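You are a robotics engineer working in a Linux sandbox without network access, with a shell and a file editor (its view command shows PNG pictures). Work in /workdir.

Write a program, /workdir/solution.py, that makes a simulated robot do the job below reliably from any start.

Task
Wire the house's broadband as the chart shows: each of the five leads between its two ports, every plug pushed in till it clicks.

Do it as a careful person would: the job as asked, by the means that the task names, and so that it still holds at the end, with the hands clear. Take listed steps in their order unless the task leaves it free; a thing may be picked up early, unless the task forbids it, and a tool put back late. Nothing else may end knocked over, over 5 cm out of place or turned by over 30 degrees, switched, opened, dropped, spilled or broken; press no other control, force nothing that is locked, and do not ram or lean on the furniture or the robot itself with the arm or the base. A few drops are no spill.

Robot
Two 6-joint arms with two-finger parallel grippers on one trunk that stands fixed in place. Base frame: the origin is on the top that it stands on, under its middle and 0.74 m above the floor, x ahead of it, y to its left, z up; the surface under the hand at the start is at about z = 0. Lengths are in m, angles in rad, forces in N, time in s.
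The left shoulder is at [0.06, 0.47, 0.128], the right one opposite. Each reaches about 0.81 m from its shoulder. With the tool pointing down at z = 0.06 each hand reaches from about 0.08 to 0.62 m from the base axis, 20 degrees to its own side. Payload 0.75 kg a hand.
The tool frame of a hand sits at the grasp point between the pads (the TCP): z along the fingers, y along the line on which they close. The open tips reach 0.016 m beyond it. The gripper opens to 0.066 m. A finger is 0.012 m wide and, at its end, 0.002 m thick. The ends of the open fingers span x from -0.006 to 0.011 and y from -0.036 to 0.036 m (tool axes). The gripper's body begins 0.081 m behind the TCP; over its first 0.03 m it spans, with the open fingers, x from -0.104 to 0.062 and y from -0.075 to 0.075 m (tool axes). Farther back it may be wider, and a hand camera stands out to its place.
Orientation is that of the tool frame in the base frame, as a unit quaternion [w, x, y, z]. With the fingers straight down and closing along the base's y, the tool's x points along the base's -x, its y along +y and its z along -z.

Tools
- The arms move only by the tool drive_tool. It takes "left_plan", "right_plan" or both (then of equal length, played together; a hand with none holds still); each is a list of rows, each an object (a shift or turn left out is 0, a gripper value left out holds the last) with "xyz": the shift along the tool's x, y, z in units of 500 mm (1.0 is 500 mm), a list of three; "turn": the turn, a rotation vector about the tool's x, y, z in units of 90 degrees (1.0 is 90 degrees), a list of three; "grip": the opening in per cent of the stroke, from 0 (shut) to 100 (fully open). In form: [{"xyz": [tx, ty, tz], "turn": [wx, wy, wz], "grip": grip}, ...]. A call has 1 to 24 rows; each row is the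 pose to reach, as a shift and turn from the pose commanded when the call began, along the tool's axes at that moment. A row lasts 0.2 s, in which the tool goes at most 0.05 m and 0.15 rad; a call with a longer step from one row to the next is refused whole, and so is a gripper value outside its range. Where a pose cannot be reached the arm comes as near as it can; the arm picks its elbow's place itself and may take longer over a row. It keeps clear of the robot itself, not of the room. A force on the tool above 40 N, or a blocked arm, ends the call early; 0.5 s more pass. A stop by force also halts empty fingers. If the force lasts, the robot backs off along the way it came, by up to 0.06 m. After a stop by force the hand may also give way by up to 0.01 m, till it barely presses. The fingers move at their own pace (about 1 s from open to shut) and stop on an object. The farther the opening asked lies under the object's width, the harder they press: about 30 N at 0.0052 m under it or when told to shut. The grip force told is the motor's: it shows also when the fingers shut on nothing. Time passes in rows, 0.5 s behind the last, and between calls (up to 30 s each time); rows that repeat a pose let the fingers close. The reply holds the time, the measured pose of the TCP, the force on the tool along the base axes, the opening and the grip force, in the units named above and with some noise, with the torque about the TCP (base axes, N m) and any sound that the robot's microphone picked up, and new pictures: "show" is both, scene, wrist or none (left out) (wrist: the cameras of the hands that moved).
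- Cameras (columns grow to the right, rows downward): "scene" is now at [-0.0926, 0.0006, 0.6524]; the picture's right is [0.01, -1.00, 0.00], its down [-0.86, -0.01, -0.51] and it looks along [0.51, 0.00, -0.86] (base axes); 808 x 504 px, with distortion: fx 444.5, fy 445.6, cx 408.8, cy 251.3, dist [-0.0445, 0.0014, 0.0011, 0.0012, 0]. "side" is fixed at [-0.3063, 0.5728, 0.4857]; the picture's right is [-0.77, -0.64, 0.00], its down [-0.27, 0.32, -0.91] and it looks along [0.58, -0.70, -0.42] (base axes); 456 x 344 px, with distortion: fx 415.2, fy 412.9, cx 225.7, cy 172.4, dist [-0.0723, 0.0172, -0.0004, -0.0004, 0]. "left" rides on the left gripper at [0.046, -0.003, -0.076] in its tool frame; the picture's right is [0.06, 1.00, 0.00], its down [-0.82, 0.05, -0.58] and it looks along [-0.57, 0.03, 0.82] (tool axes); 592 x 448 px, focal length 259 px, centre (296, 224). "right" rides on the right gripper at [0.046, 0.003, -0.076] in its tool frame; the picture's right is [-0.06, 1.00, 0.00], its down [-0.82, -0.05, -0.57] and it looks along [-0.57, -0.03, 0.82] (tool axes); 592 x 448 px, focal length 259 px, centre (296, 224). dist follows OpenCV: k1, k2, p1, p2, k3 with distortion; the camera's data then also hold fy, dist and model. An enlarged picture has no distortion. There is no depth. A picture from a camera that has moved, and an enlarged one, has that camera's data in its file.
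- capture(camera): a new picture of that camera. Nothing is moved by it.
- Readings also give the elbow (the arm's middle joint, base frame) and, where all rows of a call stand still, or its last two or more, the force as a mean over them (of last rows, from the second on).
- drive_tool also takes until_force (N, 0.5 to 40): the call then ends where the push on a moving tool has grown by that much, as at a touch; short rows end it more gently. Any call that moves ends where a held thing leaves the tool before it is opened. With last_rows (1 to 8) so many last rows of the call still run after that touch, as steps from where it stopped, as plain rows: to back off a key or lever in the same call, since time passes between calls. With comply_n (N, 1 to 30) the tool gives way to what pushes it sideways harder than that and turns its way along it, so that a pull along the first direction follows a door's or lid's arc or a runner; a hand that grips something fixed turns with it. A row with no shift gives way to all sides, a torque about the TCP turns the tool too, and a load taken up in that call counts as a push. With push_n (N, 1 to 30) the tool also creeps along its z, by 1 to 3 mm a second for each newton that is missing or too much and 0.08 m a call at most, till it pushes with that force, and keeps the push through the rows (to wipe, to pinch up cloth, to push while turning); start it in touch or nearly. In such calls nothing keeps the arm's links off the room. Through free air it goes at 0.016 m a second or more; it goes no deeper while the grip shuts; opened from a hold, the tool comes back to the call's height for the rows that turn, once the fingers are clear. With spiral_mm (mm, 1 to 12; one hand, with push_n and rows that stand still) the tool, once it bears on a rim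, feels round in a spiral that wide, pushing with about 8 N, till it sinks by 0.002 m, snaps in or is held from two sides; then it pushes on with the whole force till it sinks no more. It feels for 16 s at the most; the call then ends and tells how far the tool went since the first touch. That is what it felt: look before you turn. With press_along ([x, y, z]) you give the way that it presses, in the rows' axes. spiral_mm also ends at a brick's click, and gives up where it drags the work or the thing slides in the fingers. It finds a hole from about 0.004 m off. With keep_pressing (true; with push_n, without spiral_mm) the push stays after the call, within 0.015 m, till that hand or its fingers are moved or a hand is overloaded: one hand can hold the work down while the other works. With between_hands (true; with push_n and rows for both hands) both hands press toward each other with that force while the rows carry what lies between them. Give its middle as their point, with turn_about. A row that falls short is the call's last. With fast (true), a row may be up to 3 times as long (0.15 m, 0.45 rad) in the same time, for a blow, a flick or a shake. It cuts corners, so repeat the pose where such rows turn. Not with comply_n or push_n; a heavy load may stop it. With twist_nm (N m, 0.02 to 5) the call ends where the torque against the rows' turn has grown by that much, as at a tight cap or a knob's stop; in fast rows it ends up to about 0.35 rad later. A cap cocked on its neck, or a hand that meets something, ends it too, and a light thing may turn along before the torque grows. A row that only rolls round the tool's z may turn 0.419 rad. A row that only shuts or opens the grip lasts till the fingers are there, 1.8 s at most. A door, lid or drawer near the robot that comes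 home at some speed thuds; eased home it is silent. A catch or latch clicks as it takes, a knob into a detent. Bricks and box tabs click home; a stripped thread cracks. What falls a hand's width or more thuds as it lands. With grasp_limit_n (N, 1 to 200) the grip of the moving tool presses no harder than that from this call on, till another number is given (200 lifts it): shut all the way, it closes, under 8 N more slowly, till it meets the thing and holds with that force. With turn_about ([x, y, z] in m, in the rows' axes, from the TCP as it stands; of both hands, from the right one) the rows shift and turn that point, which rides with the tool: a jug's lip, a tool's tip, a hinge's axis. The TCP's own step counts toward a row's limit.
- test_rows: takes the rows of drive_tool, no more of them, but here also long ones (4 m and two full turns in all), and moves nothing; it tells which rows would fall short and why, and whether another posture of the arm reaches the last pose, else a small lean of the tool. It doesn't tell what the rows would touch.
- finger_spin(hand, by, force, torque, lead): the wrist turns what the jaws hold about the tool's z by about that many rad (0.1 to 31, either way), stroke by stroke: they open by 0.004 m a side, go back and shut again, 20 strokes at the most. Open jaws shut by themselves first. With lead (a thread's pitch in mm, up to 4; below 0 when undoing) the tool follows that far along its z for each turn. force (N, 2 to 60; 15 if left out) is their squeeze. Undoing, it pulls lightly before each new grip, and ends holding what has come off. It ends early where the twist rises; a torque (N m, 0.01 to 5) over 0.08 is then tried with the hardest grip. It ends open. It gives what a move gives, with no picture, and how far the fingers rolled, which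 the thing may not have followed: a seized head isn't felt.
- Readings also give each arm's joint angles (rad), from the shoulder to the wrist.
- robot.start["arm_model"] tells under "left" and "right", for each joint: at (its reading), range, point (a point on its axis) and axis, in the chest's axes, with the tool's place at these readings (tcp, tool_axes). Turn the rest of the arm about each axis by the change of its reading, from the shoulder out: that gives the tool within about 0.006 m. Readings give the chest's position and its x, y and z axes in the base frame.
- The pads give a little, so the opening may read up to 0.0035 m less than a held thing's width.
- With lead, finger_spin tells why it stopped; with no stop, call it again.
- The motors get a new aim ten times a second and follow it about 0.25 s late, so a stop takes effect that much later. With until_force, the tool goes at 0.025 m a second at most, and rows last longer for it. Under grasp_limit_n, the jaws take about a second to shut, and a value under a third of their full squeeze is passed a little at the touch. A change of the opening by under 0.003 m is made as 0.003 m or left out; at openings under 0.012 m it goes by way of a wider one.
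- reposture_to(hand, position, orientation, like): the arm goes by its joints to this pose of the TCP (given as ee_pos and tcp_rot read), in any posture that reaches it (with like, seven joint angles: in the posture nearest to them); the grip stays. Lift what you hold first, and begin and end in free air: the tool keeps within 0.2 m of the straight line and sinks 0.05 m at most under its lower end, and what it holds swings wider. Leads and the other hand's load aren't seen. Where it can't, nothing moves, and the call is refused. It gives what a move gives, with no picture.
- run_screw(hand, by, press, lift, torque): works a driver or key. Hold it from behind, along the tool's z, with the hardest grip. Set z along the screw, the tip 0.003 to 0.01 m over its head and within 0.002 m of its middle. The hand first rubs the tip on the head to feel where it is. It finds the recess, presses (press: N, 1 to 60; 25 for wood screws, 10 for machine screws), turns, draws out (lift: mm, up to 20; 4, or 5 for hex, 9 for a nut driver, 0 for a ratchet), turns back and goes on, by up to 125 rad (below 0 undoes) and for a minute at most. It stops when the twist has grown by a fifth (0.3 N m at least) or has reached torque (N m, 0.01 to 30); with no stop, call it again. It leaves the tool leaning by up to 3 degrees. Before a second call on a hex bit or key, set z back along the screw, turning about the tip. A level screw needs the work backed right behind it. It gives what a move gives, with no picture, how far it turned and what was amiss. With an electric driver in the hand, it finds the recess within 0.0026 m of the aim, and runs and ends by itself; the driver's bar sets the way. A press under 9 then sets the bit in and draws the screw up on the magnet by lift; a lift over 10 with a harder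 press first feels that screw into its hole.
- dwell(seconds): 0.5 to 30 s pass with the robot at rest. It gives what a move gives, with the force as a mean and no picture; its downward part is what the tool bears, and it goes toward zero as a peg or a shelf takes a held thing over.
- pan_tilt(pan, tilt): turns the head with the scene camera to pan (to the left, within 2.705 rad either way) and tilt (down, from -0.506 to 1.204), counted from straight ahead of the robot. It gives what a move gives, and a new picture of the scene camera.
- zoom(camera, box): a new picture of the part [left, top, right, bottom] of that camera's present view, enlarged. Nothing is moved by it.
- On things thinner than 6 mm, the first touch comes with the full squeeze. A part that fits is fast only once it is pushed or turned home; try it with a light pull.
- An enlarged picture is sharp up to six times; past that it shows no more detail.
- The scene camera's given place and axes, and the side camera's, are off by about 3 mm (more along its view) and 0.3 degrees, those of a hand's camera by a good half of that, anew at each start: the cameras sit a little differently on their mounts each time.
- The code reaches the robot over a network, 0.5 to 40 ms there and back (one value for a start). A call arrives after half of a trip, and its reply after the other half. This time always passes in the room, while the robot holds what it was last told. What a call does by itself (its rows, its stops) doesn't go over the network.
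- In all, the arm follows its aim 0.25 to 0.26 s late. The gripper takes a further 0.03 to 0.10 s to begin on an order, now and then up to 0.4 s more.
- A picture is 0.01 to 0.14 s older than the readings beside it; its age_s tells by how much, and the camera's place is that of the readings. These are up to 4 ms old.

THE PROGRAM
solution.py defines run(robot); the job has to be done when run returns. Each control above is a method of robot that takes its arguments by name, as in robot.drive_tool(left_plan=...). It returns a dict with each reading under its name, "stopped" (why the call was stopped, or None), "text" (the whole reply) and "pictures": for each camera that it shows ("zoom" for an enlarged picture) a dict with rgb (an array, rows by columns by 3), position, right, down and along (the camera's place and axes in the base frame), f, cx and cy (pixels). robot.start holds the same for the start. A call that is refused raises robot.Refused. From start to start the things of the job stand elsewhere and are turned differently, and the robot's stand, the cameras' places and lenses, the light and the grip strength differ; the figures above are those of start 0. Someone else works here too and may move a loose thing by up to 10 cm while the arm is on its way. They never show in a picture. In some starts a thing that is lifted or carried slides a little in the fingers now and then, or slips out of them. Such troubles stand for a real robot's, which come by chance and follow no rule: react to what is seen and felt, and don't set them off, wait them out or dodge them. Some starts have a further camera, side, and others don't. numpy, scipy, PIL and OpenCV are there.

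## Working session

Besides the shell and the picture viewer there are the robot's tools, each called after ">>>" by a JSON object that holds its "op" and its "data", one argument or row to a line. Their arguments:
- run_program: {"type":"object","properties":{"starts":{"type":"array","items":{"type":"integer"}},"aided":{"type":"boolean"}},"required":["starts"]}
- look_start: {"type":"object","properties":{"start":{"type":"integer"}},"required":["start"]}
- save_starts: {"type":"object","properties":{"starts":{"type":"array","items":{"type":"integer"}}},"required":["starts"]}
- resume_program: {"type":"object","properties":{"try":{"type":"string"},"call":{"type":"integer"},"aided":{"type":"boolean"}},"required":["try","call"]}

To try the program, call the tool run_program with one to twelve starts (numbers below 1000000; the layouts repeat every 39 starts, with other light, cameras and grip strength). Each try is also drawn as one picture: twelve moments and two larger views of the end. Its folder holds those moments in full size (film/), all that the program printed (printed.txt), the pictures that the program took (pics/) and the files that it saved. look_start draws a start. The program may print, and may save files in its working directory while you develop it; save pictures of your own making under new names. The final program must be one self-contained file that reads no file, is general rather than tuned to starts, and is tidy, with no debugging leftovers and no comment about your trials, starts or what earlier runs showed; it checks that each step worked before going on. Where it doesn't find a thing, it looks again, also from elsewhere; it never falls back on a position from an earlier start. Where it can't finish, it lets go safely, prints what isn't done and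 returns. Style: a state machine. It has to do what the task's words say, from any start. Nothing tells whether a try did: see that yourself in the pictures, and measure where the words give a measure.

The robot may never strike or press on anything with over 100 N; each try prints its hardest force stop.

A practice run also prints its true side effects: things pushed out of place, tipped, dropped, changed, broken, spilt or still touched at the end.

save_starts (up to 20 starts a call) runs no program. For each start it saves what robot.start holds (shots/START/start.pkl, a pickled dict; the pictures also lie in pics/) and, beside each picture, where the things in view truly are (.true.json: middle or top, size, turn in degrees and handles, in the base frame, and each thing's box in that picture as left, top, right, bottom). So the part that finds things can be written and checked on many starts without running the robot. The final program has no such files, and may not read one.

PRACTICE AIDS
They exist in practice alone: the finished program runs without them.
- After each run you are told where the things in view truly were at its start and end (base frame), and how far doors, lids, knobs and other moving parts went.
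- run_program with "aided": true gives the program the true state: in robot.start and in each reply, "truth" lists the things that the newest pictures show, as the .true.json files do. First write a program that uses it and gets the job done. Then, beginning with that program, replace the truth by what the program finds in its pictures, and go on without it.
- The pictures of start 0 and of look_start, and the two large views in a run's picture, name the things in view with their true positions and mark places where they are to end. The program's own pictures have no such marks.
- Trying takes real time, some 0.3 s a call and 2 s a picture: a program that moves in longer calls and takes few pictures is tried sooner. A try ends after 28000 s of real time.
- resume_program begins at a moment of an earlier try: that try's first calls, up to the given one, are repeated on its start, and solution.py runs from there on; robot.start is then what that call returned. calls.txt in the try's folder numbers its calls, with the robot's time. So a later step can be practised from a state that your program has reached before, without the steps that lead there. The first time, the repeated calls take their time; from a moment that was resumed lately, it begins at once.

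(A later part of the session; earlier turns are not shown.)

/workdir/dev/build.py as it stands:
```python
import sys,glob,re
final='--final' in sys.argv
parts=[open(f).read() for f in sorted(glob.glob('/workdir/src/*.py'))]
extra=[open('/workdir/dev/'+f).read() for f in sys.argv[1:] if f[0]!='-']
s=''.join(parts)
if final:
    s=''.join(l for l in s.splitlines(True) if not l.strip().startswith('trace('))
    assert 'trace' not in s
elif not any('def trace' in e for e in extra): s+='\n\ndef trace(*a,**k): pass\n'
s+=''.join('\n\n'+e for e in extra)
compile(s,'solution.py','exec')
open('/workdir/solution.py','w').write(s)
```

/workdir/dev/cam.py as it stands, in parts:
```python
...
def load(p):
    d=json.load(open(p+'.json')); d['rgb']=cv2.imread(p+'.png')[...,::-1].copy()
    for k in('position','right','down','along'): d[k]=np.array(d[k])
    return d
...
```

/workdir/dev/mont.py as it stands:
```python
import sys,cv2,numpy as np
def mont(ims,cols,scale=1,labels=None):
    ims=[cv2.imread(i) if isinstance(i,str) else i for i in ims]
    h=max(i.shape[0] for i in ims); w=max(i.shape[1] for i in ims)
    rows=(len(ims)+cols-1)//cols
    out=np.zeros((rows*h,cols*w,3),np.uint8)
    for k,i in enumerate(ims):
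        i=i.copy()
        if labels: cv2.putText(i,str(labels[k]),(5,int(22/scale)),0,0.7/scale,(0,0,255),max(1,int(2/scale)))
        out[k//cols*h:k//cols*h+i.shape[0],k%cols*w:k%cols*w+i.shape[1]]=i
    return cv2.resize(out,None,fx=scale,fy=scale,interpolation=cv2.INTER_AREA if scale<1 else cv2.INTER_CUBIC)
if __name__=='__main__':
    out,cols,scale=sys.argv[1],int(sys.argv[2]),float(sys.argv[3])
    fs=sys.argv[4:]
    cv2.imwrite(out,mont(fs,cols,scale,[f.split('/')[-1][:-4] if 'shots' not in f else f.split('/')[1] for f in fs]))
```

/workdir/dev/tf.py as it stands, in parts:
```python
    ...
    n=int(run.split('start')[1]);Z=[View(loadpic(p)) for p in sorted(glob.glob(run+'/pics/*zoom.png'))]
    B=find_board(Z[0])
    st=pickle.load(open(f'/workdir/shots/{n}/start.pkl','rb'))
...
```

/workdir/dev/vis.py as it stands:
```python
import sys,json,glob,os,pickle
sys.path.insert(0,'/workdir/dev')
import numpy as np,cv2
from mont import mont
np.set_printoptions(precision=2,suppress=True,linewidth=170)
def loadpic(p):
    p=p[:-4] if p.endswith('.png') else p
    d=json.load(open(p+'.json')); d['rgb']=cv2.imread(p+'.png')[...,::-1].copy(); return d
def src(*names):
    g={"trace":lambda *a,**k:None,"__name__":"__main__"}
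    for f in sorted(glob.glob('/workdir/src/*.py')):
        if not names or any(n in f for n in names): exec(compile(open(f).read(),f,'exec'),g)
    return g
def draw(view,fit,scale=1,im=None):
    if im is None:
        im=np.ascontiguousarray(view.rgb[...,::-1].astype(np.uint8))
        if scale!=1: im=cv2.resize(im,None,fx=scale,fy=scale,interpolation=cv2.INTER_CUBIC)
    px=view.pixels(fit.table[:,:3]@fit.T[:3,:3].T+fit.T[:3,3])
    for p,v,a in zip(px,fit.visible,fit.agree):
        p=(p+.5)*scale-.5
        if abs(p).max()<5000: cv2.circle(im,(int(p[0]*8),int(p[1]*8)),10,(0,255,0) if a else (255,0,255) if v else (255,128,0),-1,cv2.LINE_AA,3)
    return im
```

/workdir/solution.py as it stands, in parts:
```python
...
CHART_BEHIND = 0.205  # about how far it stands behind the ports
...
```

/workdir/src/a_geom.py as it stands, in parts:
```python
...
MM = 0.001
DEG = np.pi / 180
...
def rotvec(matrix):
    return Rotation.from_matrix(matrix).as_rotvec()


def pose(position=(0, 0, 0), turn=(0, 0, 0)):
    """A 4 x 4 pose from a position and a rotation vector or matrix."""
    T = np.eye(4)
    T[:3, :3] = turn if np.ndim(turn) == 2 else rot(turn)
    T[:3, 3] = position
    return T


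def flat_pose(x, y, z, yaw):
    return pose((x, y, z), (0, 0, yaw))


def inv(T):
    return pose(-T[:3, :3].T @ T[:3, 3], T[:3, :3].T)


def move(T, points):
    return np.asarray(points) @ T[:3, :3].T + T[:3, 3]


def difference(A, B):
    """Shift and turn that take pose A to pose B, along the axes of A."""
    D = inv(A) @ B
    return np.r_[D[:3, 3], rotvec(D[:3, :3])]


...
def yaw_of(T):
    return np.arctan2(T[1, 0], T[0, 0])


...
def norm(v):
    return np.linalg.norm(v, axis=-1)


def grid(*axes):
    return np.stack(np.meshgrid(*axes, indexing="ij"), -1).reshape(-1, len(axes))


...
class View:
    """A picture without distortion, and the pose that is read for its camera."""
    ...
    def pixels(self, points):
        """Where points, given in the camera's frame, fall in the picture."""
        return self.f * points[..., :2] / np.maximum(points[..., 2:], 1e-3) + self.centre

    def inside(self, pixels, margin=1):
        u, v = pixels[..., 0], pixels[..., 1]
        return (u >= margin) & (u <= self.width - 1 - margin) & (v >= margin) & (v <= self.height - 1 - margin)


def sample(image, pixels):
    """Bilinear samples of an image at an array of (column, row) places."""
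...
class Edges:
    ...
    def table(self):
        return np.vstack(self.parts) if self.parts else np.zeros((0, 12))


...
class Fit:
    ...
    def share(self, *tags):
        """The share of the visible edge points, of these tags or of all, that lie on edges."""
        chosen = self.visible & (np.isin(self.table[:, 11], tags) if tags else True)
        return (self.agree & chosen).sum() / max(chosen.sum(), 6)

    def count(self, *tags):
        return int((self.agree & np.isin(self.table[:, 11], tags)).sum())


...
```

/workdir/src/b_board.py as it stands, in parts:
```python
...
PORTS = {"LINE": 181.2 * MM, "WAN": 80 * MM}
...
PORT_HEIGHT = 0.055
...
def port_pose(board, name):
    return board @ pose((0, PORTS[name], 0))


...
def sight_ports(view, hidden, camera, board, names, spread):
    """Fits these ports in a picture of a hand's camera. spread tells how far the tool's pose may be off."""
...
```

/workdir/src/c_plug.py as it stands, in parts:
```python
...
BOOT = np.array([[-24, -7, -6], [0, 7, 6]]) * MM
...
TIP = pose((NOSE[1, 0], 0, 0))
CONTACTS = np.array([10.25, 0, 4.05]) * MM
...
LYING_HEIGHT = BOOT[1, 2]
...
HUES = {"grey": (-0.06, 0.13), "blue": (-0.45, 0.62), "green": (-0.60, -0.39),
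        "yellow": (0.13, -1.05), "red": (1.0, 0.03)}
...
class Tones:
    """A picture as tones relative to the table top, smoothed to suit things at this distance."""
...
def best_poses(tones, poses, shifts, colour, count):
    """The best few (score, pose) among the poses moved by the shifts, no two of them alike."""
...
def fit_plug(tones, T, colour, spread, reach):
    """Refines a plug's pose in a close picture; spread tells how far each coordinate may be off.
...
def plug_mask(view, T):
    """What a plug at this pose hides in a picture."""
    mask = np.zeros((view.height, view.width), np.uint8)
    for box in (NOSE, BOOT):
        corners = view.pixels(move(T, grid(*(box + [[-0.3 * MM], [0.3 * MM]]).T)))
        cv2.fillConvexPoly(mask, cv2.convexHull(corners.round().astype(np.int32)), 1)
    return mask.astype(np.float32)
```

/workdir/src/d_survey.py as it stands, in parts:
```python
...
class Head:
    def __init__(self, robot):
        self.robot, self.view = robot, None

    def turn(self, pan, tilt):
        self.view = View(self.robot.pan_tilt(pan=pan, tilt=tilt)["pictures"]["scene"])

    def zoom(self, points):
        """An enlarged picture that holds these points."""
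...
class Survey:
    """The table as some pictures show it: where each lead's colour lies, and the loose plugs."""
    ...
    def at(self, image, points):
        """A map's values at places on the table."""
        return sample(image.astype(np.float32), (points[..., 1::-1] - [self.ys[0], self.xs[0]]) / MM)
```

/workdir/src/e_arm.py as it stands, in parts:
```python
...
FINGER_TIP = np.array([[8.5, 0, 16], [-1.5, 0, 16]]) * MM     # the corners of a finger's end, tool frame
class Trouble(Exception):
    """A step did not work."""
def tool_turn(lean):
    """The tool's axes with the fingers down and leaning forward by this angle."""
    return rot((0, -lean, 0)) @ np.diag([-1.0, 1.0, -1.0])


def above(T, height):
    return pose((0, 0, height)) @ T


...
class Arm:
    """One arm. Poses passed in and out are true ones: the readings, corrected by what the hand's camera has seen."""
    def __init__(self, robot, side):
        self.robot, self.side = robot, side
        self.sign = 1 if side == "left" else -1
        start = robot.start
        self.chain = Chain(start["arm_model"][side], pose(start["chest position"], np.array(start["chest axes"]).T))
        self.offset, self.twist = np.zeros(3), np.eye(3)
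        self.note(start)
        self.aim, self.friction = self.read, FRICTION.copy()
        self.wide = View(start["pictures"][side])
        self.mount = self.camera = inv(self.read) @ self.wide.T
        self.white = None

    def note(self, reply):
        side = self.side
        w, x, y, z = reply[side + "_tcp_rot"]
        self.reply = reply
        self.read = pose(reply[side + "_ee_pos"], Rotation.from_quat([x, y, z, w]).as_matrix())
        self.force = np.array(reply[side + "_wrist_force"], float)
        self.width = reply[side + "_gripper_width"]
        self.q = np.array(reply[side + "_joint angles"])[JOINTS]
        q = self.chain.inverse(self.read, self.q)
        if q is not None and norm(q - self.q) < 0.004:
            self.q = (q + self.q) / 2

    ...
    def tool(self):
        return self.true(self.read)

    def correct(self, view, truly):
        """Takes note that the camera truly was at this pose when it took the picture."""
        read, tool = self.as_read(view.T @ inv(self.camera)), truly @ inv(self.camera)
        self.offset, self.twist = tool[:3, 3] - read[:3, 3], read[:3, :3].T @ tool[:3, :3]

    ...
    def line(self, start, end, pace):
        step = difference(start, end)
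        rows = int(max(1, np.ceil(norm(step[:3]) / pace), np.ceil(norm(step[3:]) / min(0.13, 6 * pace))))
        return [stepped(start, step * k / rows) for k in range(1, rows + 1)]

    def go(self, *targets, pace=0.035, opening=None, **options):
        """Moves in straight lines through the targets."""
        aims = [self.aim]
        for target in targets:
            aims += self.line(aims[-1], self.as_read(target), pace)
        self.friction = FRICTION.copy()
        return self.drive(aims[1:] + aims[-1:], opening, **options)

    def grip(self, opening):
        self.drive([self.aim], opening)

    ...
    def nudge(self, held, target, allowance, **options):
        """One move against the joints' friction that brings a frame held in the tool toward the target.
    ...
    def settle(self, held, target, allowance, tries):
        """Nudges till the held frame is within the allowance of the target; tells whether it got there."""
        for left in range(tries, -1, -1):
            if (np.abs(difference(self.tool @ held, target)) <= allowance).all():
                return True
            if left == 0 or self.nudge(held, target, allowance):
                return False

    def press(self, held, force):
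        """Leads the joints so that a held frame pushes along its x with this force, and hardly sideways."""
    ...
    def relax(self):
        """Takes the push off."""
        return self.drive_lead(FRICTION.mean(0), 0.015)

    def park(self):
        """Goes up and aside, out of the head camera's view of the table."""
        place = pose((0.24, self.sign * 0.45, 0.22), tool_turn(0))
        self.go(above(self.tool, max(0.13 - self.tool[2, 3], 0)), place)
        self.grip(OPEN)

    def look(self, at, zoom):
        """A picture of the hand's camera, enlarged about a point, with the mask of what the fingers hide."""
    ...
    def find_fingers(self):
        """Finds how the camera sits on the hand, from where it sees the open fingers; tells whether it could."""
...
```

```bash
cd /workdir && for d in runs/012_*; do echo $d $(ls $d/pics/*zoom.png | wc -l); cat $d/printed.txt | tail -3; done; sed -i 's/^    B=find_board(Z\[0\])$/    if len(Z)<8: continue\n    B=find_board(Z[0])/' dev/tf.py; cd dev; python3 tf.py | tail -5
```

```text
runs/012_start1 8
runs/012_start10 8
runs/012_start3 8
runs/012_start4 8
runs/012_start5 8
runs/012_start7 1
    return np.asarray(points) @ T[:3, :3].T + T[:3, 3]
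                                ~^^^^^^^^
TypeError: 'NoneType' object is not subscriptable
runs/012_start8 8
runs/012_start9 8
5 right fing 1.00 ports 1.00 288 [ 7.03 -3.84 -3.1 ] [-1.38  2.48  0.24] 0.6s
8 left fing 1.00 ports 1.00 327 [6.05 4.11 0.89] [ 1.12  1.15 -0.53] 1.7s
8 right fing 1.00 ports 1.00 287 [ 0.9   9.81 -2.72] [-0.07 -0.85 -2.69] 0.6s
9 left fing 1.00 ports 1.00 329 [-1.49 -1.59 -1.78] [ 0.4  -1.6  -0.01] 0.7s
9 right fing 1.00 ports 1.00 288 [ 0.71  8.83 -4.28] [-1.06 -0.51  1.17] 0.6s
```

View /workdir/dev/v/m.png

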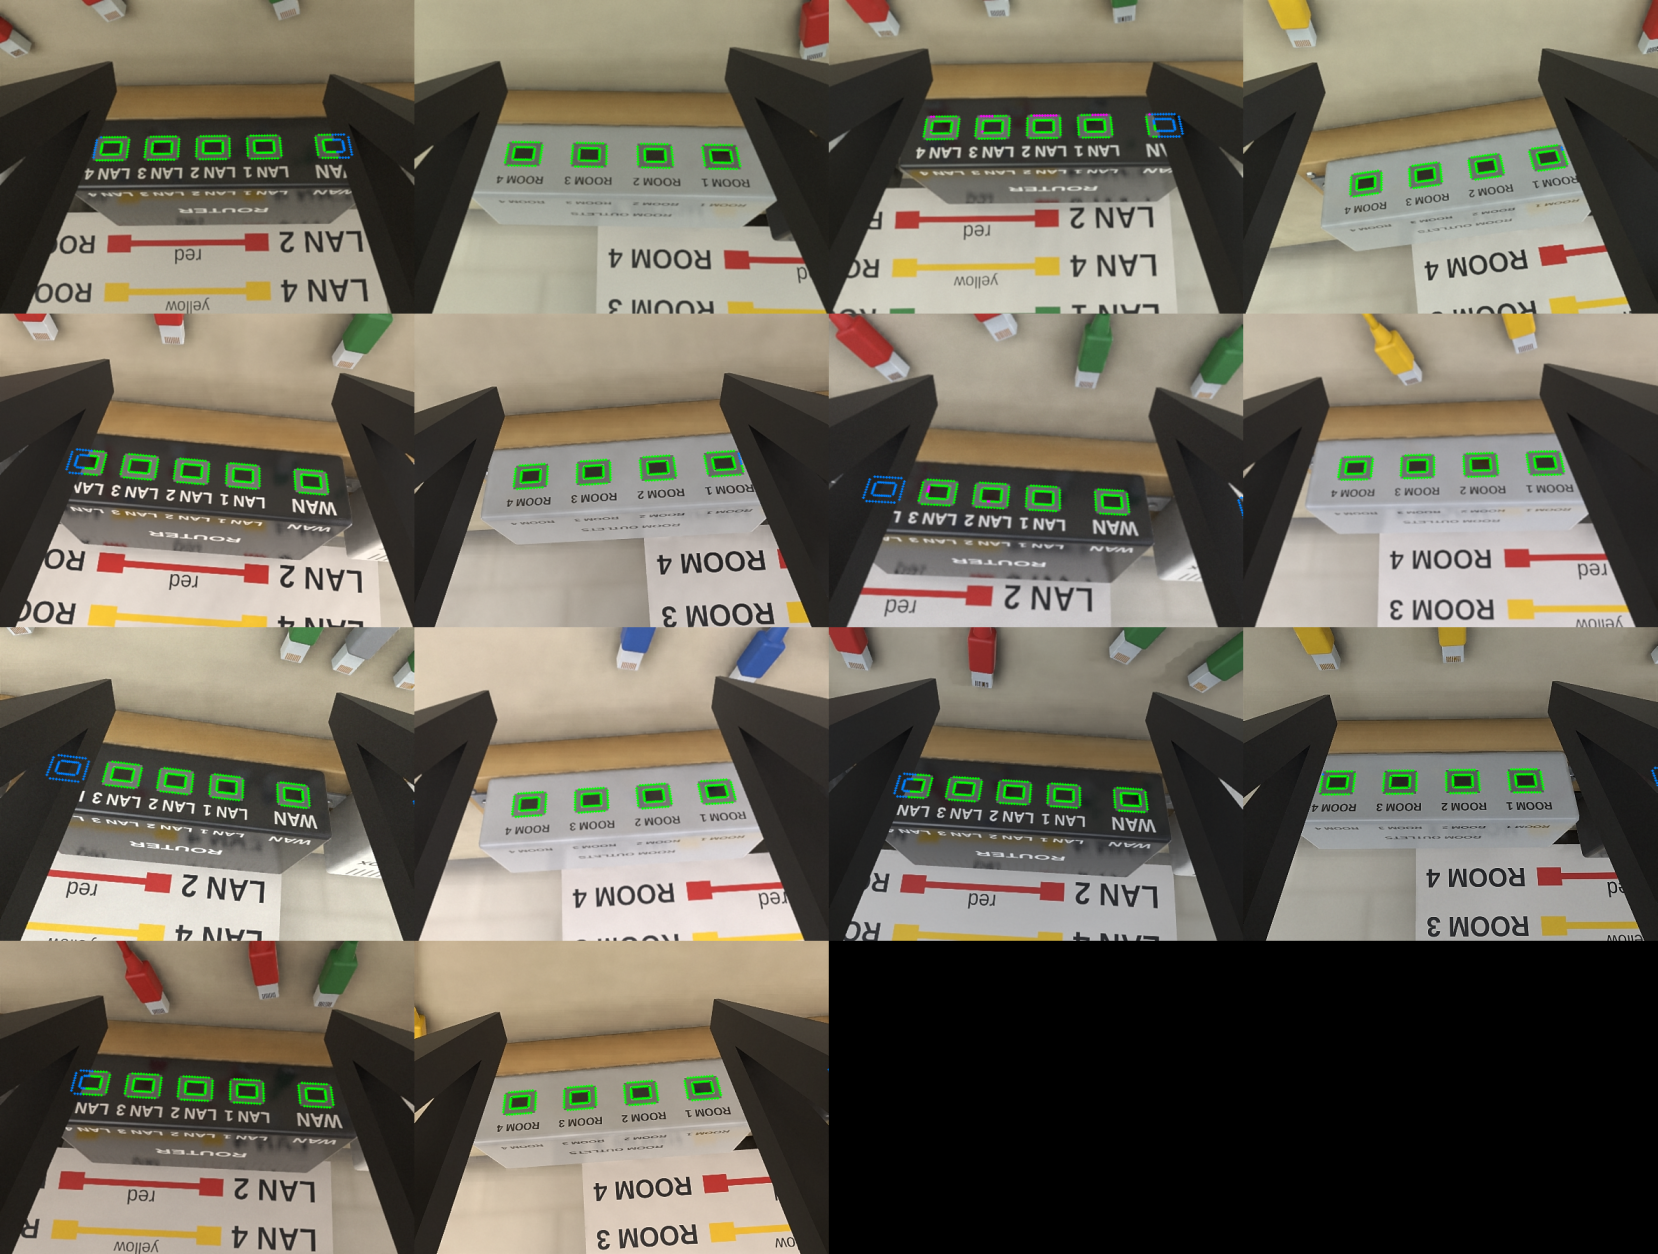

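```bash
cd /workdir && cat > src/f_job.py <<'E'


# -------------------------------------------------------------------- the job

LEANS = np.array([30, 25, 35, 20, 40]) * DEG
CARRY_HEIGHT = 0.088
HEAD_POSES = [(0, 0.9), (0.3, 0.9), (-0.3, 0.9), (0, 0.7), (0, 1.1)]
PUSHES = (9, 12, 15, 18, 21, 24, 27, 30, 33)
MOST_ROUNDS = 45


def grasp_pose(lean, back=0.0):
    """The tool in a plug's frame, with the finger ends just above the table and behind the boot's front."""
    corners = FINGER_TIP @ tool_turn(lean).T
    return pose((-5.7 * MM - back - corners[:, 0].max(), 0, -4.8 * MM - corners[:, 2].min()), tool_turn(lean))


def ahead(T, distance):
    return T @ pose((distance, 0, 0))


def level(T):
    return flat_pose(*T[:3, 3], yaw_of(T))


@dataclass
class Step:
    """One errand: an arm takes a plug to its port, or to a place on the table."""
    plug: Plug
    port: str
    arm: Arm
    grasp: np.ndarray
    cost: float
    place: np.ndarray = None


class Job:
    """The state machine. Each state does its part, checks it and gives the next state."""

    def __init__(self, robot):
        self.robot, self.head = robot, Head(robot)
        self.arms = [Arm(robot, "left"), Arm(robot, "right")]
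        self.board = self.chart = self.table = self.step = self.arm = self.held = None
        self.wired, self.failures, self.rounds, self.attempts = set(), [], 0, 0

    def run(self):
        state = self.clear_view
        while state:
            trace("state", state.__name__)
            try:
                state = state()
            except (Trouble, self.robot.Refused) as trouble:
                print(f"{state.__name__}: {trouble}")
                trace("trouble", state.__name__, str(trouble))
                state = self.recover if self.step and state != self.recover else None
        if self.chart is None:
            print("Not done: no lead is wired.")
        for colour, ports in (self.chart or {}).items():
            for port in set(ports) - self.wired:
                print(f"Not done: the {colour} lead is not in {port}.")

    # Getting to know the place

    def clear_view(self):
        for arm in self.arms:
            arm.park()
        return self.find_board

    def find_board(self):
        for pan, tilt in HEAD_POSES:
            self.head.turn(pan, tilt)
            self.board = find_board(self.head.zoom(grid([0.33, 0.53], [-0.42, 0.38], [PORT_HEIGHT])))
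            if self.board is not None:
                trace("board", self.board[:3, 3], yaw_of(self.board))
                return self.read_chart
        raise Trouble("the ports were not found")

    def read_chart(self):
        corners = move(self.board, grid([CHART_BEHIND], [-0.36, 0.24], [-0.03, 0.32]))
        for pan, tilt in HEAD_POSES:
            self.head.turn(pan, tilt)
            self.chart = read_chart(self.head.zoom(corners), self.board)
            if self.chart:
                return self.calibrate
        raise Trouble("the chart could not be read")

    def calibrate(self):
        """Each hand looks at its fingers and at the ports, to learn how it lies beside its readings."""
        for arm in self.arms:
            middle = PORTS["LAN 2"] + 0.01 if arm.sign > 0 else (PORTS["ROOM 2"] + PORTS["ROOM 3"]) / 2
            fingers = arm.find_fingers()
            for back, aside in ((0.12, 0), (0.15, 0.02), (0.10, 0.01)):
                place = self.board @ pose((-back, middle + arm.sign * aside, 0.045), tool_turn(25 * DEG))
                arm.go(place)
                fingers = fingers or arm.find_fingers()
                view, hidden = arm.look(move(self.board, [0, middle, 0]), 1.8)
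                fit = sight_ports(view, hidden, arm.camera, self.board, PORTS, np.r_[[8 * MM] * 3, 2 * DEG, 2 * DEG, 3 * DEG])
                if fingers and fit.share() > 0.8 and fit.agree.sum() > 200:
                    break
            else:
                arm.park()
                raise Trouble(f"the {arm.side} hand did not see the ports")
            arm.correct(view, self.board @ inv(fit.T))
            trace("calibrated", arm.side, np.r_[arm.offset, rotvec(arm.twist)], view=view, fits=[fit])
            arm.park()
        return self.survey

    # Choosing what to do next

    def survey(self):
        self.step = None
        self.rounds += 1
        if len(self.wired) == len(PORTS):
            return None
        if self.rounds > MOST_ROUNDS:
            raise Trouble("too many tries")
        for pan, tilt in HEAD_POSES:
            self.head.turn(pan, tilt)
            views = [self.head.zoom(grid([0.06, self.board[0, 3]], ys, [0])) for ys in ([-0.52, 0.03], [-0.03, 0.52])]
            self.table = Survey(views, self.board)
            steps = [step for colour in self.chart for step in self.steps_for(colour)]
            trace("survey", survey=self.table, steps=steps)
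            if steps:
                self.step = min(steps, key=lambda step: step.cost)
                self.arm = self.step.arm
                trace("step", self.step.plug.colour, self.step.port, self.arm.side, self.step.place is not None)
                return self.hover
        raise Trouble("no loose plug was found")

    def loose_plugs(self, colour):
        plugs = [plug for plug in self.table.plugs[colour] if plug.score > (0.7 if colour == "grey" else 0.6)]
        return [plug for plug in plugs if self.table.at(self.table.open, move(plug.T, BOOT.mean(0))) > 0.5]

    def steps_for(self, colour):
        ports = [port for port in self.chart[colour] if port not in self.wired]
        plugs = self.loose_plugs(colour)[:len(ports)]
        if len(plugs) == 2:
            plugs.sort(key=lambda plug: -plug.T[:3, 3] @ (plugs[0].T[:3, 1] + plugs[1].T[:3, 1]) if False else 0)
            left = plugs[0].T[:3, 1] + plugs[1].T[:3, 1]
            pairs = zip(sorted(plugs, key=lambda plug: -plug.T[:3, 3] @ left), ports)
        else:
            pairs = itertools.product(plugs, ports)
        steps = []
        for plug, port in pairs:
            step = self.direct_step(plug, port) or self.staging_step(plug, port)
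            if step:
                way = norm(port_pose(self.board, port)[:2, 3] - plug.T[:2, 3])
                step.cost += way / 0.1 + 10 * self.table.crowding(plug.T, colour) + 3 * (len(plugs) < len(ports))
                step.cost += 2 * len(ports) + 2 * self.failures.count(port)
                steps.append(step)
        return steps

    def port_ease(self, arm, port, grasp):
        seat = port_pose(self.board, port)
        return arm.ease(seat @ grasp, ahead(seat, -0.05) @ grasp)

    def direct_step(self, plug, port):
        steps = []
        for arm, (rank, lean) in itertools.product(self.arms, enumerate(LEANS)):
            grasp = grasp_pose(lean)
            ease = min(arm.ease(plug.T @ grasp, above(plug.T, 0.05) @ grasp), self.port_ease(arm, port, grasp))
            if ease > 0.3:
                lever = abs(port_pose(self.board, port)[1, 3] - arm.chain.points[0][1])
                steps.append(Step(plug, port, arm, grasp, 1 - ease + 0.05 * rank + lever))
        return min(steps, key=lambda step: step.cost, default=None)

    def staging_step(self, plug, port):
        """A step that lays the plug down where an arm that reaches its port can take it."""
        grasps = [grasp_pose(lean) for lean in LEANS]
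        taker = max(self.arms, key=lambda arm: self.port_ease(arm, port, grasps[0]))
        arm, grasp = max(itertools.product(self.arms, grasps), key=lambda pair: pair[0].ease(
            plug.T @ pair[1], above(plug.T, 0.05) @ pair[1]))
        if arm.ease(plug.T @ grasp) == 0:
            return None
        places = [flat_pose(x, y, LYING_HEIGHT, yaw) for x, y, yaw in grid(
            self.board[0, 3] - np.arange(0.08, 0.2, 0.015), np.arange(-0.12, 0.121, 0.015), [0])]
        costs = [10 * self.table.crowding(place, plug.colour, 8 * MM) + norm(place[:2, 3] - plug.T[:2, 3]) / 0.1
                 for place in places]
        for k in np.argsort(costs):
            spare = pose((0, 0.02 * taker.sign, 0))
            if arm.ease(places[k] @ grasp) > 0.5 and taker.ease(inv(spare) @ places[k] @ grasps[0]) > 0.7:
                return Step(plug, port, arm, grasp, 2.0, places[k])
        return None

    # Taking a plug

    def see_plug(self, expected, reach, turn):
        """Looks for the step's plug on the table, near where it is expected. Gives its pose."""
        arm, colour = self.arm, self.step.plug.colour
        view, hidden = arm.look(move(expected, BOOT.mean(0)), 2.5)
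        arm.white = np.median(view.rgb[hidden < 0.5], 0)
        to_camera = inv(view.T)
        T = to_camera @ expected
        tones = Tones(view, arm.white, T[2, 3], hidden)
        across = np.arange(-reach, reach + MM, 1.3 * MM)
        shifts = grid(across, across, np.array([-0.3, 0, 0.3]) * reach) @ to_camera[:3, :3].T
        poses = [T @ pose(turn=(0, 0, yaw)) for yaw in np.arange(-turn, turn + DEG, 6 * DEG)]
        score, T = best_poses(tones, poses, shifts, colour, 1)[0]
        fit, contacts = fit_plug(tones, T, colour, [5 * MM] * 3 + [5 * DEG, 5 * DEG, 6 * DEG], 4 * MM)
        trace("plug", score, contacts, fit.share(), difference(expected, view.T @ fit.T), view=view, fits=[fit])
        if score < 0.6 or fit.share() < 0.5:
            raise Trouble(f"the {colour} plug is not where it was seen")
        return view.T @ fit.T

    def hover(self):
        arm, step = self.arm, self.step
        place = step.plug.T @ pose((0.005, 0, 0.024)) @ step.grasp
        if arm.go(above(place, 0.09), place, opening=0.044):
            raise Trouble("the hand was stopped on its way to the plug")
        step.plug.T = level(self.see_plug(step.plug.T, 0.02, 12 * DEG))
        return self.descend

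    def descend(self):
        arm, plug, held = self.arm, self.step.plug, inv(self.step.grasp)
        allowance = [1.5 * MM, 1.2 * MM, 1.0 * MM, 3 * DEG, 3 * DEG, 3 * DEG]
        arm.go(above(plug.T, 0.014) @ self.step.grasp, opening=0.025)
        arm.settle(held, above(plug.T, 0.012), np.multiply(allowance, [1, 1, 3, 1, 1, 1]), 3)
        plug.T = level(self.see_plug(plug.T, 0.006, 6 * DEG))
        arm.nudge(held, above(plug.T, 0.005), allowance)
        arm.settle(held, plug.T, allowance, 3)
        error = difference(plug.T, arm.tool @ held)
        trace("down", error, arm.force)
        if abs(error[1]) > 4 * MM or error[2] > 5 * MM:
            raise Trouble("the fingers did not get down beside the plug")
        return self.grasp

    def grasp(self):
        arm = self.arm
        arm.grip(0)
        trace("width", arm.width)
        if not 0.0118 < arm.width < 0.0145:
            raise Trouble("the fingers did not close on the plug alone")
        error = difference(self.step.plug.T, arm.tool @ inv(self.step.grasp))
        self.held = inv(self.step.grasp) @ pose((-error[0], 0, -error[2]))
        return self.lift

    def see_held(self, view, reach):
        """Finds anew how the plug sits in the fingers."""
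        arm, colour = self.arm, self.step.plug.colour
        if arm.width < 0.009:
            raise Trouble("the plug has slipped out of the fingers")
        T = inv(arm.camera) @ self.held
        tones = Tones(view, arm.white, T[2, 3])
        fit, contacts = fit_plug(tones, T, colour, [3 * MM, 2 * MM, 3 * MM, 1 * DEG, 10 * DEG, 1 * DEG], reach)
        trace("held", contacts, fit.share(), difference(self.held, arm.camera @ fit.T),
              difference(inv(self.step.grasp), arm.camera @ fit.T), view=view, fits=[fit])
        if not contacts:
            raise Trouble("the plug does not sit in the fingers as it should")
        self.held = arm.camera @ fit.T

    def lift(self):
        arm = self.arm
        plug = arm.tool @ self.held
        if arm.go(above(arm.tool, CARRY_HEIGHT - plug[2, 3]), pace=0.02):
            raise Trouble("the lead is caught")
        if self.step.place is not None:
            return self.lay_down
        self.see_held(arm.look(move(arm.tool @ self.held, CONTACTS), 3.5)[0], 6 * MM)
        return self.carry

    def lay_down(self):
        arm, place = self.arm, self.step.place
        arm.go(above(place, CARRY_HEIGHT - LYING_HEIGHT) @ inv(self.held), above(place, 0.012) @ inv(self.held), pace=0.025)
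        arm.settle(self.held, above(place, 0.002), [5 * MM, 5 * MM, 2 * MM] + [5 * DEG] * 3, 2)
        return self.let_go

    # Plugging it in

    def tip_error(self):
        """Where the held plug's tip lies in the frame of its port."""
        return difference(port_pose(self.board, self.step.port), self.arm.tool @ self.held @ TIP)

    def carry(self):
        arm, port = self.arm, port_pose(self.board, self.step.port)
        tip = inv(self.held @ TIP)
        via = above(ahead(port, -0.035), CARRY_HEIGHT - PORT_HEIGHT)
        clear = min(-0.035 - move(inv(port), (arm.tool @ self.held @ TIP)[:3, 3])[0], 0)
        if arm.go(pose(port[:3, 0] * clear) @ arm.tool, via @ tip, ahead(port, -0.024) @ tip, pace=0.022):
            raise Trouble("the lead is caught")
        self.attempts = 0
        arm.settle(self.held @ TIP, ahead(port, -0.019), [4 * MM, 1.5 * MM, 2 * MM] + [2 * DEG] * 3, 2)
        self.sight(4 * MM, 24)
        return self.line_up

    def sight(self, spread, least):
        """Sees the held plug and its port in one picture, and corrects the poses of both."""
        arm, port = self.arm, self.step.port
        view, hidden = arm.look(move(arm.tool @ self.held, CONTACTS + [0, 0, 0.004]), 3.5)
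        self.see_held(view, 5 * MM)
        hidden = np.maximum(hidden, plug_mask(view, inv(arm.camera) @ self.held))
        fit = sight_ports(view, hidden, arm.camera, self.board, [port], np.r_[[spread] * 3, [spread / 0.25] * 3])
        before = arm.tool
        if fit.agree.sum() >= least and fit.share() > 0.6:
            arm.correct(view, self.board @ inv(fit.T))
        trace("sight", fit.agree.sum(), fit.share(), difference(before, arm.tool), self.tip_error(), view=view, fits=[fit])
        if least > 20 and (fit.agree.sum() < least or fit.share() <= 0.6):
            raise Trouble(f"{port} is not in sight")

    def line_up(self):
        arm, port = self.arm, port_pose(self.board, self.step.port)
        turns = [2.5 * DEG, 2.5 * DEG, 2 * DEG]
        arm.settle(self.held @ TIP, ahead(port, -0.011), [3 * MM, 0.8 * MM, 0.8 * MM] + turns, 3)
        self.sight(1.2 * MM, 16)
        arm.nudge(self.held @ TIP, ahead(port, -0.007), [2 * MM, 0.4 * MM, 0.4 * MM] + turns)
        arm.nudge(self.held @ TIP, ahead(port, -0.004), [2 * MM, 0.4 * MM, 0.4 * MM] + turns)
        self.sight(0.6 * MM, 10)
        return self.enter

    def enter(self):
        arm, port = self.arm, port_pose(self.board, self.step.port)
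        allowance = [1.2 * MM, 0.3 * MM, 0.3 * MM, 2.5 * DEG, 2.5 * DEG, 2 * DEG]
        self.attempts += 1
        for _ in range(5):
            error = self.tip_error()
            if error[0] > -2.2 * MM and (np.abs(error[1:3]) < 0.35 * MM).all():
                break
            arm.nudge(self.held @ TIP, ahead(port, min(error[0] + 1.5 * MM, -1.2 * MM)), allowance)
        trace("before", self.tip_error())
        for depth in (1.0 * MM, 3 * MM, 5 * MM):
            arm.nudge(self.held @ TIP, ahead(port, depth), allowance)
            trace("enter", self.tip_error(), arm.force)
        for force in (3, 6):
            if self.tip_error()[0] < 4 * MM:
                arm.press(self.held @ TIP, force)
                trace("try", force, self.tip_error(), arm.force)
        if self.tip_error()[0] >= 4 * MM:
            return self.push_home
        self.sight(0.6 * MM, 10)
        arm.relax()
        if self.attempts == 4:
            raise Trouble(f"the plug did not go into {self.step.port}")
        arm.go(ahead(port, -0.016) @ inv(self.held @ TIP), pace=0.01)
        self.sight(1.5 * MM, 16)
        return self.line_up

    def push_home(self):
        arm = self.arm
        arm.clicked = False
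        for force in PUSHES:
            stopped = arm.press(self.held @ TIP, force)
            trace("push", force, self.tip_error(), arm.force, arm.clicked)
            if arm.clicked or stopped:
                break
        arm.relax()
        if not arm.clicked:
            raise Trouble(f"the plug did not click into {self.step.port}")
        self.wired.add(self.step.port)
        return self.let_go

    def let_go(self):
        arm = self.arm
        arm.grip(0.022)
        self.held = None
        arm.go(pose(arm.tool[:3, 2] * -0.012) @ above(arm.tool, 0.03), pace=0.012)
        arm.park()
        return self.survey

    def recover(self):
        """Gets the hand free after a step that failed, with what it holds laid down."""
        arm = self.arm
        self.failures.append(self.step.port)
        arm.relax()
        if self.held is not None and arm.width > 0.003:
            plug = arm.tool @ self.held
            if plug[2, 3] > 0.03:
                back = min(-0.09 - move(inv(self.board), plug[:3, 3])[0], 0)
                plug = pose(self.board[:3, 0] * back) @ plug
                arm.go(plug @ inv(self.held), pace=0.015)
                arm.go(flat_pose(*plug[:2, 3], 0.012, yaw_of(plug)) @ inv(self.held), pace=0.015)
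        return self.let_go


def run(robot):
    Job(robot).run()
E
python3 - <<'E'
import re
p='/workdir/src/f_job.py';s=open(p).read()
s=s.replace("            plugs.sort(key=lambda plug: -plug.T[:3, 3] @ (plugs[0].T[:3, 1] + plugs[1].T[:3, 1]) if False else 0)\n","")
open(p,'w').write(s)
p='/workdir/src/d_survey.py';s=open(p).read()
s=s.replace("""        self.robot, self.view = robot, None

    def turn(self, pan, tilt):
        self.view = View(self.robot.pan_tilt(pan=pan, tilt=tilt)["pictures"]["scene"])
""","""        self.robot, self.view, self.angles = robot, None, None

    def turn(self, pan, tilt):
        if (pan, tilt) != self.angles:
            self.view, self.angles = View(self.robot.pan_tilt(pan=pan, tilt=tilt)["pictures"]["scene"]), (pan, tilt)
""")
s+='''
    def crowding(self, T, colour, margin=0.0):
        """From 0 up: how much of other leads lies on a plug at this pose, or where the fingers would come down."""
        points = grid(np.arange(-20 * MM - margin, 2 * MM + margin, MM), np.arange(-14 * MM - margin, 14.5 * MM + margin, MM), [0])
        others = np.max([self.at(self.maps[other], move(T, points)) for other in HUES if other not in (colour, "grey")], 0)
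        return float(others.mean() / 0.2)
'''
s=s.replace("return sample(image.astype(np.float32), (points","return sample(np.asarray(image, np.float32), (points")
open(p,'w').write(s)
p='/workdir/src/e_arm.py';s=open(p).read()
s=s.replace("""        self.offset, self.twist = np.zeros(3), np.eye(3)
        self.note(start)""","""        self.offset, self.twist, self.clicked = np.zeros(3), np.eye(3), False
        self.note(start)""")
s=s.replace("""        self.reply = reply
""","""        self.reply = reply
        self.clicked |= any(line.startswith("heard") and "snap" in line for line in reply["text"].splitlines())
""")
open(p,'w').write(s)
E
cat > dev/tr.py <<'E'
import pickle,time,re
np.set_printoptions(precision=2,suppress=True,linewidth=250)
LOG=open('log.txt','w');NS=[0];NOW=[0.]
def _f(a):
    if isinstance(a,np.ndarray) and a.shape==(6,): return '['+' '.join('%.1f'%v for v in np.r_[a[:3]*1000,a[3:]/DEG])+']'
    if isinstance(a,(float,np.floating)): return '%.3g'%a
    return str(a)
def trace(tag,*a,view=None,fits=(),survey=None,steps=(),**k):
    s=''
    if tag=='nudge':
        print('      %.1f nudge'%NOW[0],*['['+' '.join('%.1f'%v for v in x*1000)+']' for x in a[:5]],_f(a[5]),file=LOG,flush=True);return
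    if view is not None:
        im=np.ascontiguousarray(view.rgb[...,::-1].astype(np.uint8))
        for fit in fits:
            px=view.pixels(move(fit.T,fit.table[:,:3]))
            for p,v,g in zip(px,fit.visible,fit.agree):
                if abs(p).max()<5000: cv2.circle(im,(int(p[0]*8),int(p[1]*8)),8,(0,255,0) if g else (255,0,255) if v else (255,128,0),-1,cv2.LINE_AA,3)
        NS[0]+=1;s='s%03d'%NS[0];cv2.imwrite('%s_%s.jpg'%(s,tag),im,[1,80])
    if survey is not None:
        im=np.zeros(survey.places.shape,np.float32)
        for j,t in enumerate(survey.tones):
            m=sample(t.view.rgb,t.view.pixels(move(inv(t.view.T),survey.places)))
            use=(survey.source==j)|((survey.source<0)&t.view.inside(t.view.pixels(move(inv(t.view.T),survey.places))))
            im[use]=m[use]
        im=np.ascontiguousarray(im[::-1,::-1,::-1].astype(np.uint8))
        P=lambda p:(int((survey.ys[-1]-p[1])*1000),int((survey.xs[-1]-p[0])*1000))
        for c,ps in survey.plugs.items():
            for p in ps:
                cv2.line(im,P(move(p.T,[.013,0,0])),P(move(p.T,[.03,0,0])),(255,0,255),1);cv2.putText(im,'%d'%(p.score*100),P(move(p.T,[.04,0,0])),0,.35,(0,0,0),1)
        NS[0]+=1;s='s%03d'%NS[0];cv2.imwrite('%s_%s.jpg'%(s,tag),im[90:,60:-60],[1,85])
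        a=[' | '.join('%s>%s %s%s %.1f'%(t.plug.colour[:4],t.port,t.arm.side[0],'' if t.place is None else '*',t.cost) for t in steps)]
    print(('' if tag in('state','step','trouble') else '   ')+'%.1f'%NOW[0],tag,*map(_f,a),s,file=LOG,flush=True)
_note=Arm.note
def _n(self,reply):
    _note(self,reply);NOW[0]=reply['time_s']
    for l in reply['text'].split('\n'):
        if not re.match(r'(left_|right_|time_s|chest|head p|left joints|right joints|stops so|stopped in|$)',l) and NOW[0]>0: trace('text',l[:200])
Arm.note=_n
E
python3 dev/build.py tr.py && python3 -c "
import sys;sys.path.insert(0,'dev')
from vis import *
G=src();globals().update(G);print(grasp_pose(30*DEG)[:3,3]*1000)
st=pickle.load(open('/workdir/shots/1/start.pkl','rb'));print(st.keys());print(repr(st['text'][:300]))
"
```

```text
[-15.     0.    13.31]
dict_keys(['stopped', 'text', 'time_s', 'left_ee_pos', 'left_tcp_rot', 'left_wrist_force', 'left_wrist_torque', 'left_gripper_width', 'left_grip_force', 'left_joint angles', 'left_elbow', 'right_ee_pos', 'right_tcp_rot', 'right_wrist_force', 'right_wrist_torque', 'right_gripper_width', 'right_grip_force', 'right_joint angles', 'right_elbow', 'chest position', 'chest axes', 'head pan, tilt', 'pictures', 'arm_model'])
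'time_s: 0.0\nleft_ee_pos: [0.3335, 0.2521, 0.2606]\nleft_tcp_rot: [-0.005, 0.002, 1.0, 0.004]\nleft_wrist_force: [-0.9, -0.1, 0.1]\nleft_wrist_torque: [0.01, -0.01, -0.03]\nleft_gripper_width: 0.066\nleft_grip_force: 0.1\nleft_joint angles: [0.674, -0.017, 0.0, 1.484, 0.0, 1.689, 0.668]\nleft_elbow: [0.102,'
```

>>> {"op": "run_program", "data": {
  "starts": [0,6]
}}

```text
start 0: the program ran to its end; ended at 1169 s after 942 calls; force stops 1, the hardest at 40 N; side effects: none; picture: runs/013_start0/film.png
truly, at the start (base frame, m): grey lead middle [0.264, 0.288, 0.003]; grey plug middle [0.388, 0.25, 0.006], turned -123.0 degrees; grey plug middle [0.349, 0.19, 0.006], turned -123.0 degrees; blue lead middle [0.191, -0.079, 0.004]; blue plug middle [0.323, -0.053, 0.006], turned -94.0 degrees; blue plug middle [0.306, -0.123, 0.006], turned -90.0 degrees; green lead middle [0.232, 0.116, 0.003]; green plug middle [0.359, 0.091, 0.006], turned -117.0 degrees; green plug middle [0.326, 0.027, 0.006], turned -117.0 degrees; yellow lead middle [0.129, -0.194, 0.003]; yellow plug middle [0.258, -0.195, 0.006], turned -106.0 degrees; yellow plug middle [0.238, -0.264, 0.006], turned -107.0 degrees; red lead middle [0.246, -0.072, 0.003]; red plug middle [0.37, -0.037, 0.006], turned -91.0 degrees; red plug middle [0.37, -0.109, 0.006], turned -91.0 degrees; wiring chart middle [0.642, -0.084, 0.173], turned -90.0 degrees
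truly, at the end (base frame, m): grey lead middle [0.233, 0.213, 0.003]; grey plug middle [0.337, 0.193, 0.014], turned -121.0 degrees; grey plug middle [0.365, 0.179, 0.006], turned -95.0 degrees; blue lead middle [0.215, -0.089, 0.004]; blue plug middle [0.326, -0.03, 0.006], turned -87.0 degrees; blue plug middle [0.347, -0.161, 0.006], turned -108.0 degrees; green lead middle [0.227, 0.115, 0.003]; green plug middle [0.359, 0.092, 0.006], turned -116.0 degrees; green plug middle [0.319, 0.032, 0.006], turned -112.0 degrees; yellow lead middle [0.129, -0.194, 0.003]; yellow plug middle [0.258, -0.195, 0.006], turned -106.0 degrees; yellow plug middle [0.238, -0.264, 0.006], turned -107.0 degrees; red lead middle [0.259, -0.033, 0.003]; red plug middle [0.376, 0.015, 0.006], turned -92.0 degrees; red plug middle [0.386, -0.108, 0.006], turned -110.0 degrees
end: the green plug is not where it was seen
descend: the grey plug is not where it was seen
enter: the plug did not go into ROOM 1
push_home: the plug did not click into LAN 3
descend: the red plug is not where it was seen
descend: the yellow plug is not where it was seen
descend: the yellow plug is not where it was seen
descend: the red plug is not where it was seen
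descend: the blue plug is not where it was seen
descend: the green plug is not where it was seen
descend: the blue plug is not where it was seen
descend: the grey plug is not where it was seen
descend: the grey plug is not where it was seen
descend: the red plug is not where it was seen
descend: the yellow plug is not where it was seen
descend: the yellow plug is not where it was seen
descend: the red plug is not where it was seen
descend: the blue plug is not where it was seen
descend: the grey plug is not where it was seen
descend: the green plug is not where it was seen
descend: the green plug is not where it was seen
descend: the blue plug is not where it was seen
descend: the grey plug is not where it was seen
descend: the red plug is not where it was seen
descend: the yellow plug is not where it was seen
descend: the yellow plug is not where it was seen
descend: the red plug is not where it was seen
descend: the blue plug is not where it was seen
descend: the green plug is not where it was seen
descend: the grey plug is not where it was seen
descend: the green plug is not where it was seen
descend: the blue plug is not where it was seen
hover: the grey plug is not where it was seen
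descend: the red plug is not where it was seen
descend: the yellow plug is not where it was seen
descend: the yellow plug is not where it was seen
descend: the red plug is not where it was seen
descend: the blue plug is not where it was seen
descend: the green plug is not where it was seen
descend: the grey plug is not where it was seen
descend: the green plug is not where it was seen
descend: the blue plug is not where it was seen
descend: the grey plug is not where it was seen
survey: too many tries
Not done: the grey lead is not in LINE.
Not done: the grey lead is not in WAN.
Not done: the blue lead is not in ROOM 1.
Not done: the blue lead is not in LAN 3.
Not done: the green lead is not in ROOM 2.
Not done: the green lead is not in LAN 1.
Not done: the yellow lead is not in LAN 4.
Not done: the yellow lead is not in ROOM 3.
Not done: the red lead is not in ROOM 4.
Not done: the red lead is not in LAN 2.

start 6: the program ran to its end; ended at 1279 s after 1059 calls; force stops 30, the hardest at 62 N; side effects: none; picture: runs/013_start6/film.png
truly, at the start (base frame, m): grey lead middle [0.308, 0.316, 0.003]; grey plug middle [0.438, 0.311, 0.006], turned -108.0 degrees; grey plug middle [0.415, 0.243, 0.006], turned -108.0 degrees; blue lead middle [0.182, -0.04, 0.003]; blue plug middle [0.309, -0.012, 0.006], turned -91.0 degrees; blue plug middle [0.304, -0.083, 0.006], turned -94.0 degrees; green lead middle [0.273, 0.157, 0.003]; green plug middle [0.403, 0.2, 0.006], turned -81.0 degrees; green plug middle [0.39, 0.13, 0.006], turned -83.0 degrees; yellow lead middle [0.19, -0.246, 0.003]; yellow plug middle [0.314, -0.209, 0.006], turned -89.0 degrees; yellow plug middle [0.315, -0.281, 0.006], turned -89.0 degrees; red lead middle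 [0.242, 0.041, 0.003]; red plug middle [0.346, 0.07, 0.006], turned -100.0 degrees; red plug middle [0.383, -0.001, 0.006], turned -99.0 degrees; wiring chart middle [0.7, -0.005, 0.173], turned -90.0 degrees
truly, at the end (base frame, m): grey lead middle [0.304, 0.227, 0.004]; grey plug middle [0.398, 0.161, 0.007], turned -135.0 degrees; grey plug middle [0.424, 0.22, 0.006], turned -85.0 degrees; blue lead middle [0.257, -0.11, 0.003]; blue plug middle [0.34, 0.0, 0.006], turned -53.0 degrees; blue plug middle [0.39, -0.1, 0.006], turned -66.0 degrees; green lead middle [0.274, 0.153, 0.003]; green plug middle [0.401, 0.193, 0.006], turned -86.0 degrees; green plug middle [0.396, 0.118, 0.006], turned -90.0 degrees; yellow lead middle [0.256, -0.128, 0.004]; yellow plug middle [0.377, -0.034, 0.006], turned -63.0 degrees; yellow plug middle [0.374, -0.195, 0.006], turned -94.0 degrees; red lead middle [0.255, 0.041, 0.003]; red plug middle [0.363, 0.064, 0.006], turned -98.0 degrees; red plug middle [0.389, 0.046, 0.008], turned -79.0 degrees
rs did not get down beside the plug
enter: the plug did not go into ROOM 3
enter: the plug did not go into LAN 4
enter: the plug did not go into ROOM 1
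hover: the blue plug is not where it was seen
descend: the fingers did not get down beside the plug
descend: the red plug is not where it was seen
descend: the grey plug is not where it was seen
descend: the blue plug is not where it was seen
descend: the yellow plug is not where it was seen
hover: the yellow plug is not where it was seen
descend: the fingers did not get down beside the plug
descend: the fingers did not get down beside the plug
descend: the blue plug is not where it was seen
descend: the fingers did not get down beside the plug
descend: the fingers did not get down beside the plug
descend: the red plug is not where it was seen
descend: the grey plug is not where it was seen
hover: the blue plug is not where it was seen
descend: the yellow plug is not where it was seen
descend: the yellow plug is not where it was seen
descend: the fingers did not get down beside the plug
descend: the fingers did not get down beside the plug
descend: the blue plug is not where it was seen
descend: the fingers did not get down beside the plug
descend: the fingers did not get down beside the plug
hover: the red plug is not where it was seen
descend: the fingers did not get down beside the plug
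descend: the blue plug is not where it was seen
descend: the yellow plug is not where it was seen
descend: the yellow plug is not where it was seen
descend: the fingers did not get down beside the plug
descend: the green plug is not where it was seen
descend: the blue plug is not where it was seen
descend: the fingers did not get down beside the plug
descend: the fingers did not get down beside the plug
descend: the red plug is not where it was seen
descend: the fingers did not get down beside the plug
hover: the blue plug is not where it was seen
descend: the yellow plug is not where it was seen
descend: the yellow plug is not where it was seen
descend: the red plug is not where it was seen
survey: too many tries
Not done: the grey lead is not in WAN.
Not done: the grey lead is not in LINE.
Not done: the blue lead is not in LAN 3.
Not done: the blue lead is not in ROOM 1.
Not done: the green lead is not in ROOM 2.
Not done: the green lead is not in LAN 1.
Not done: the yellow lead is not in ROOM 3.
Not done: the yellow lead is not in LAN 4.
Not done: the red lead is not in ROOM 4.
Not done: the red lead is not in LAN 2.
```

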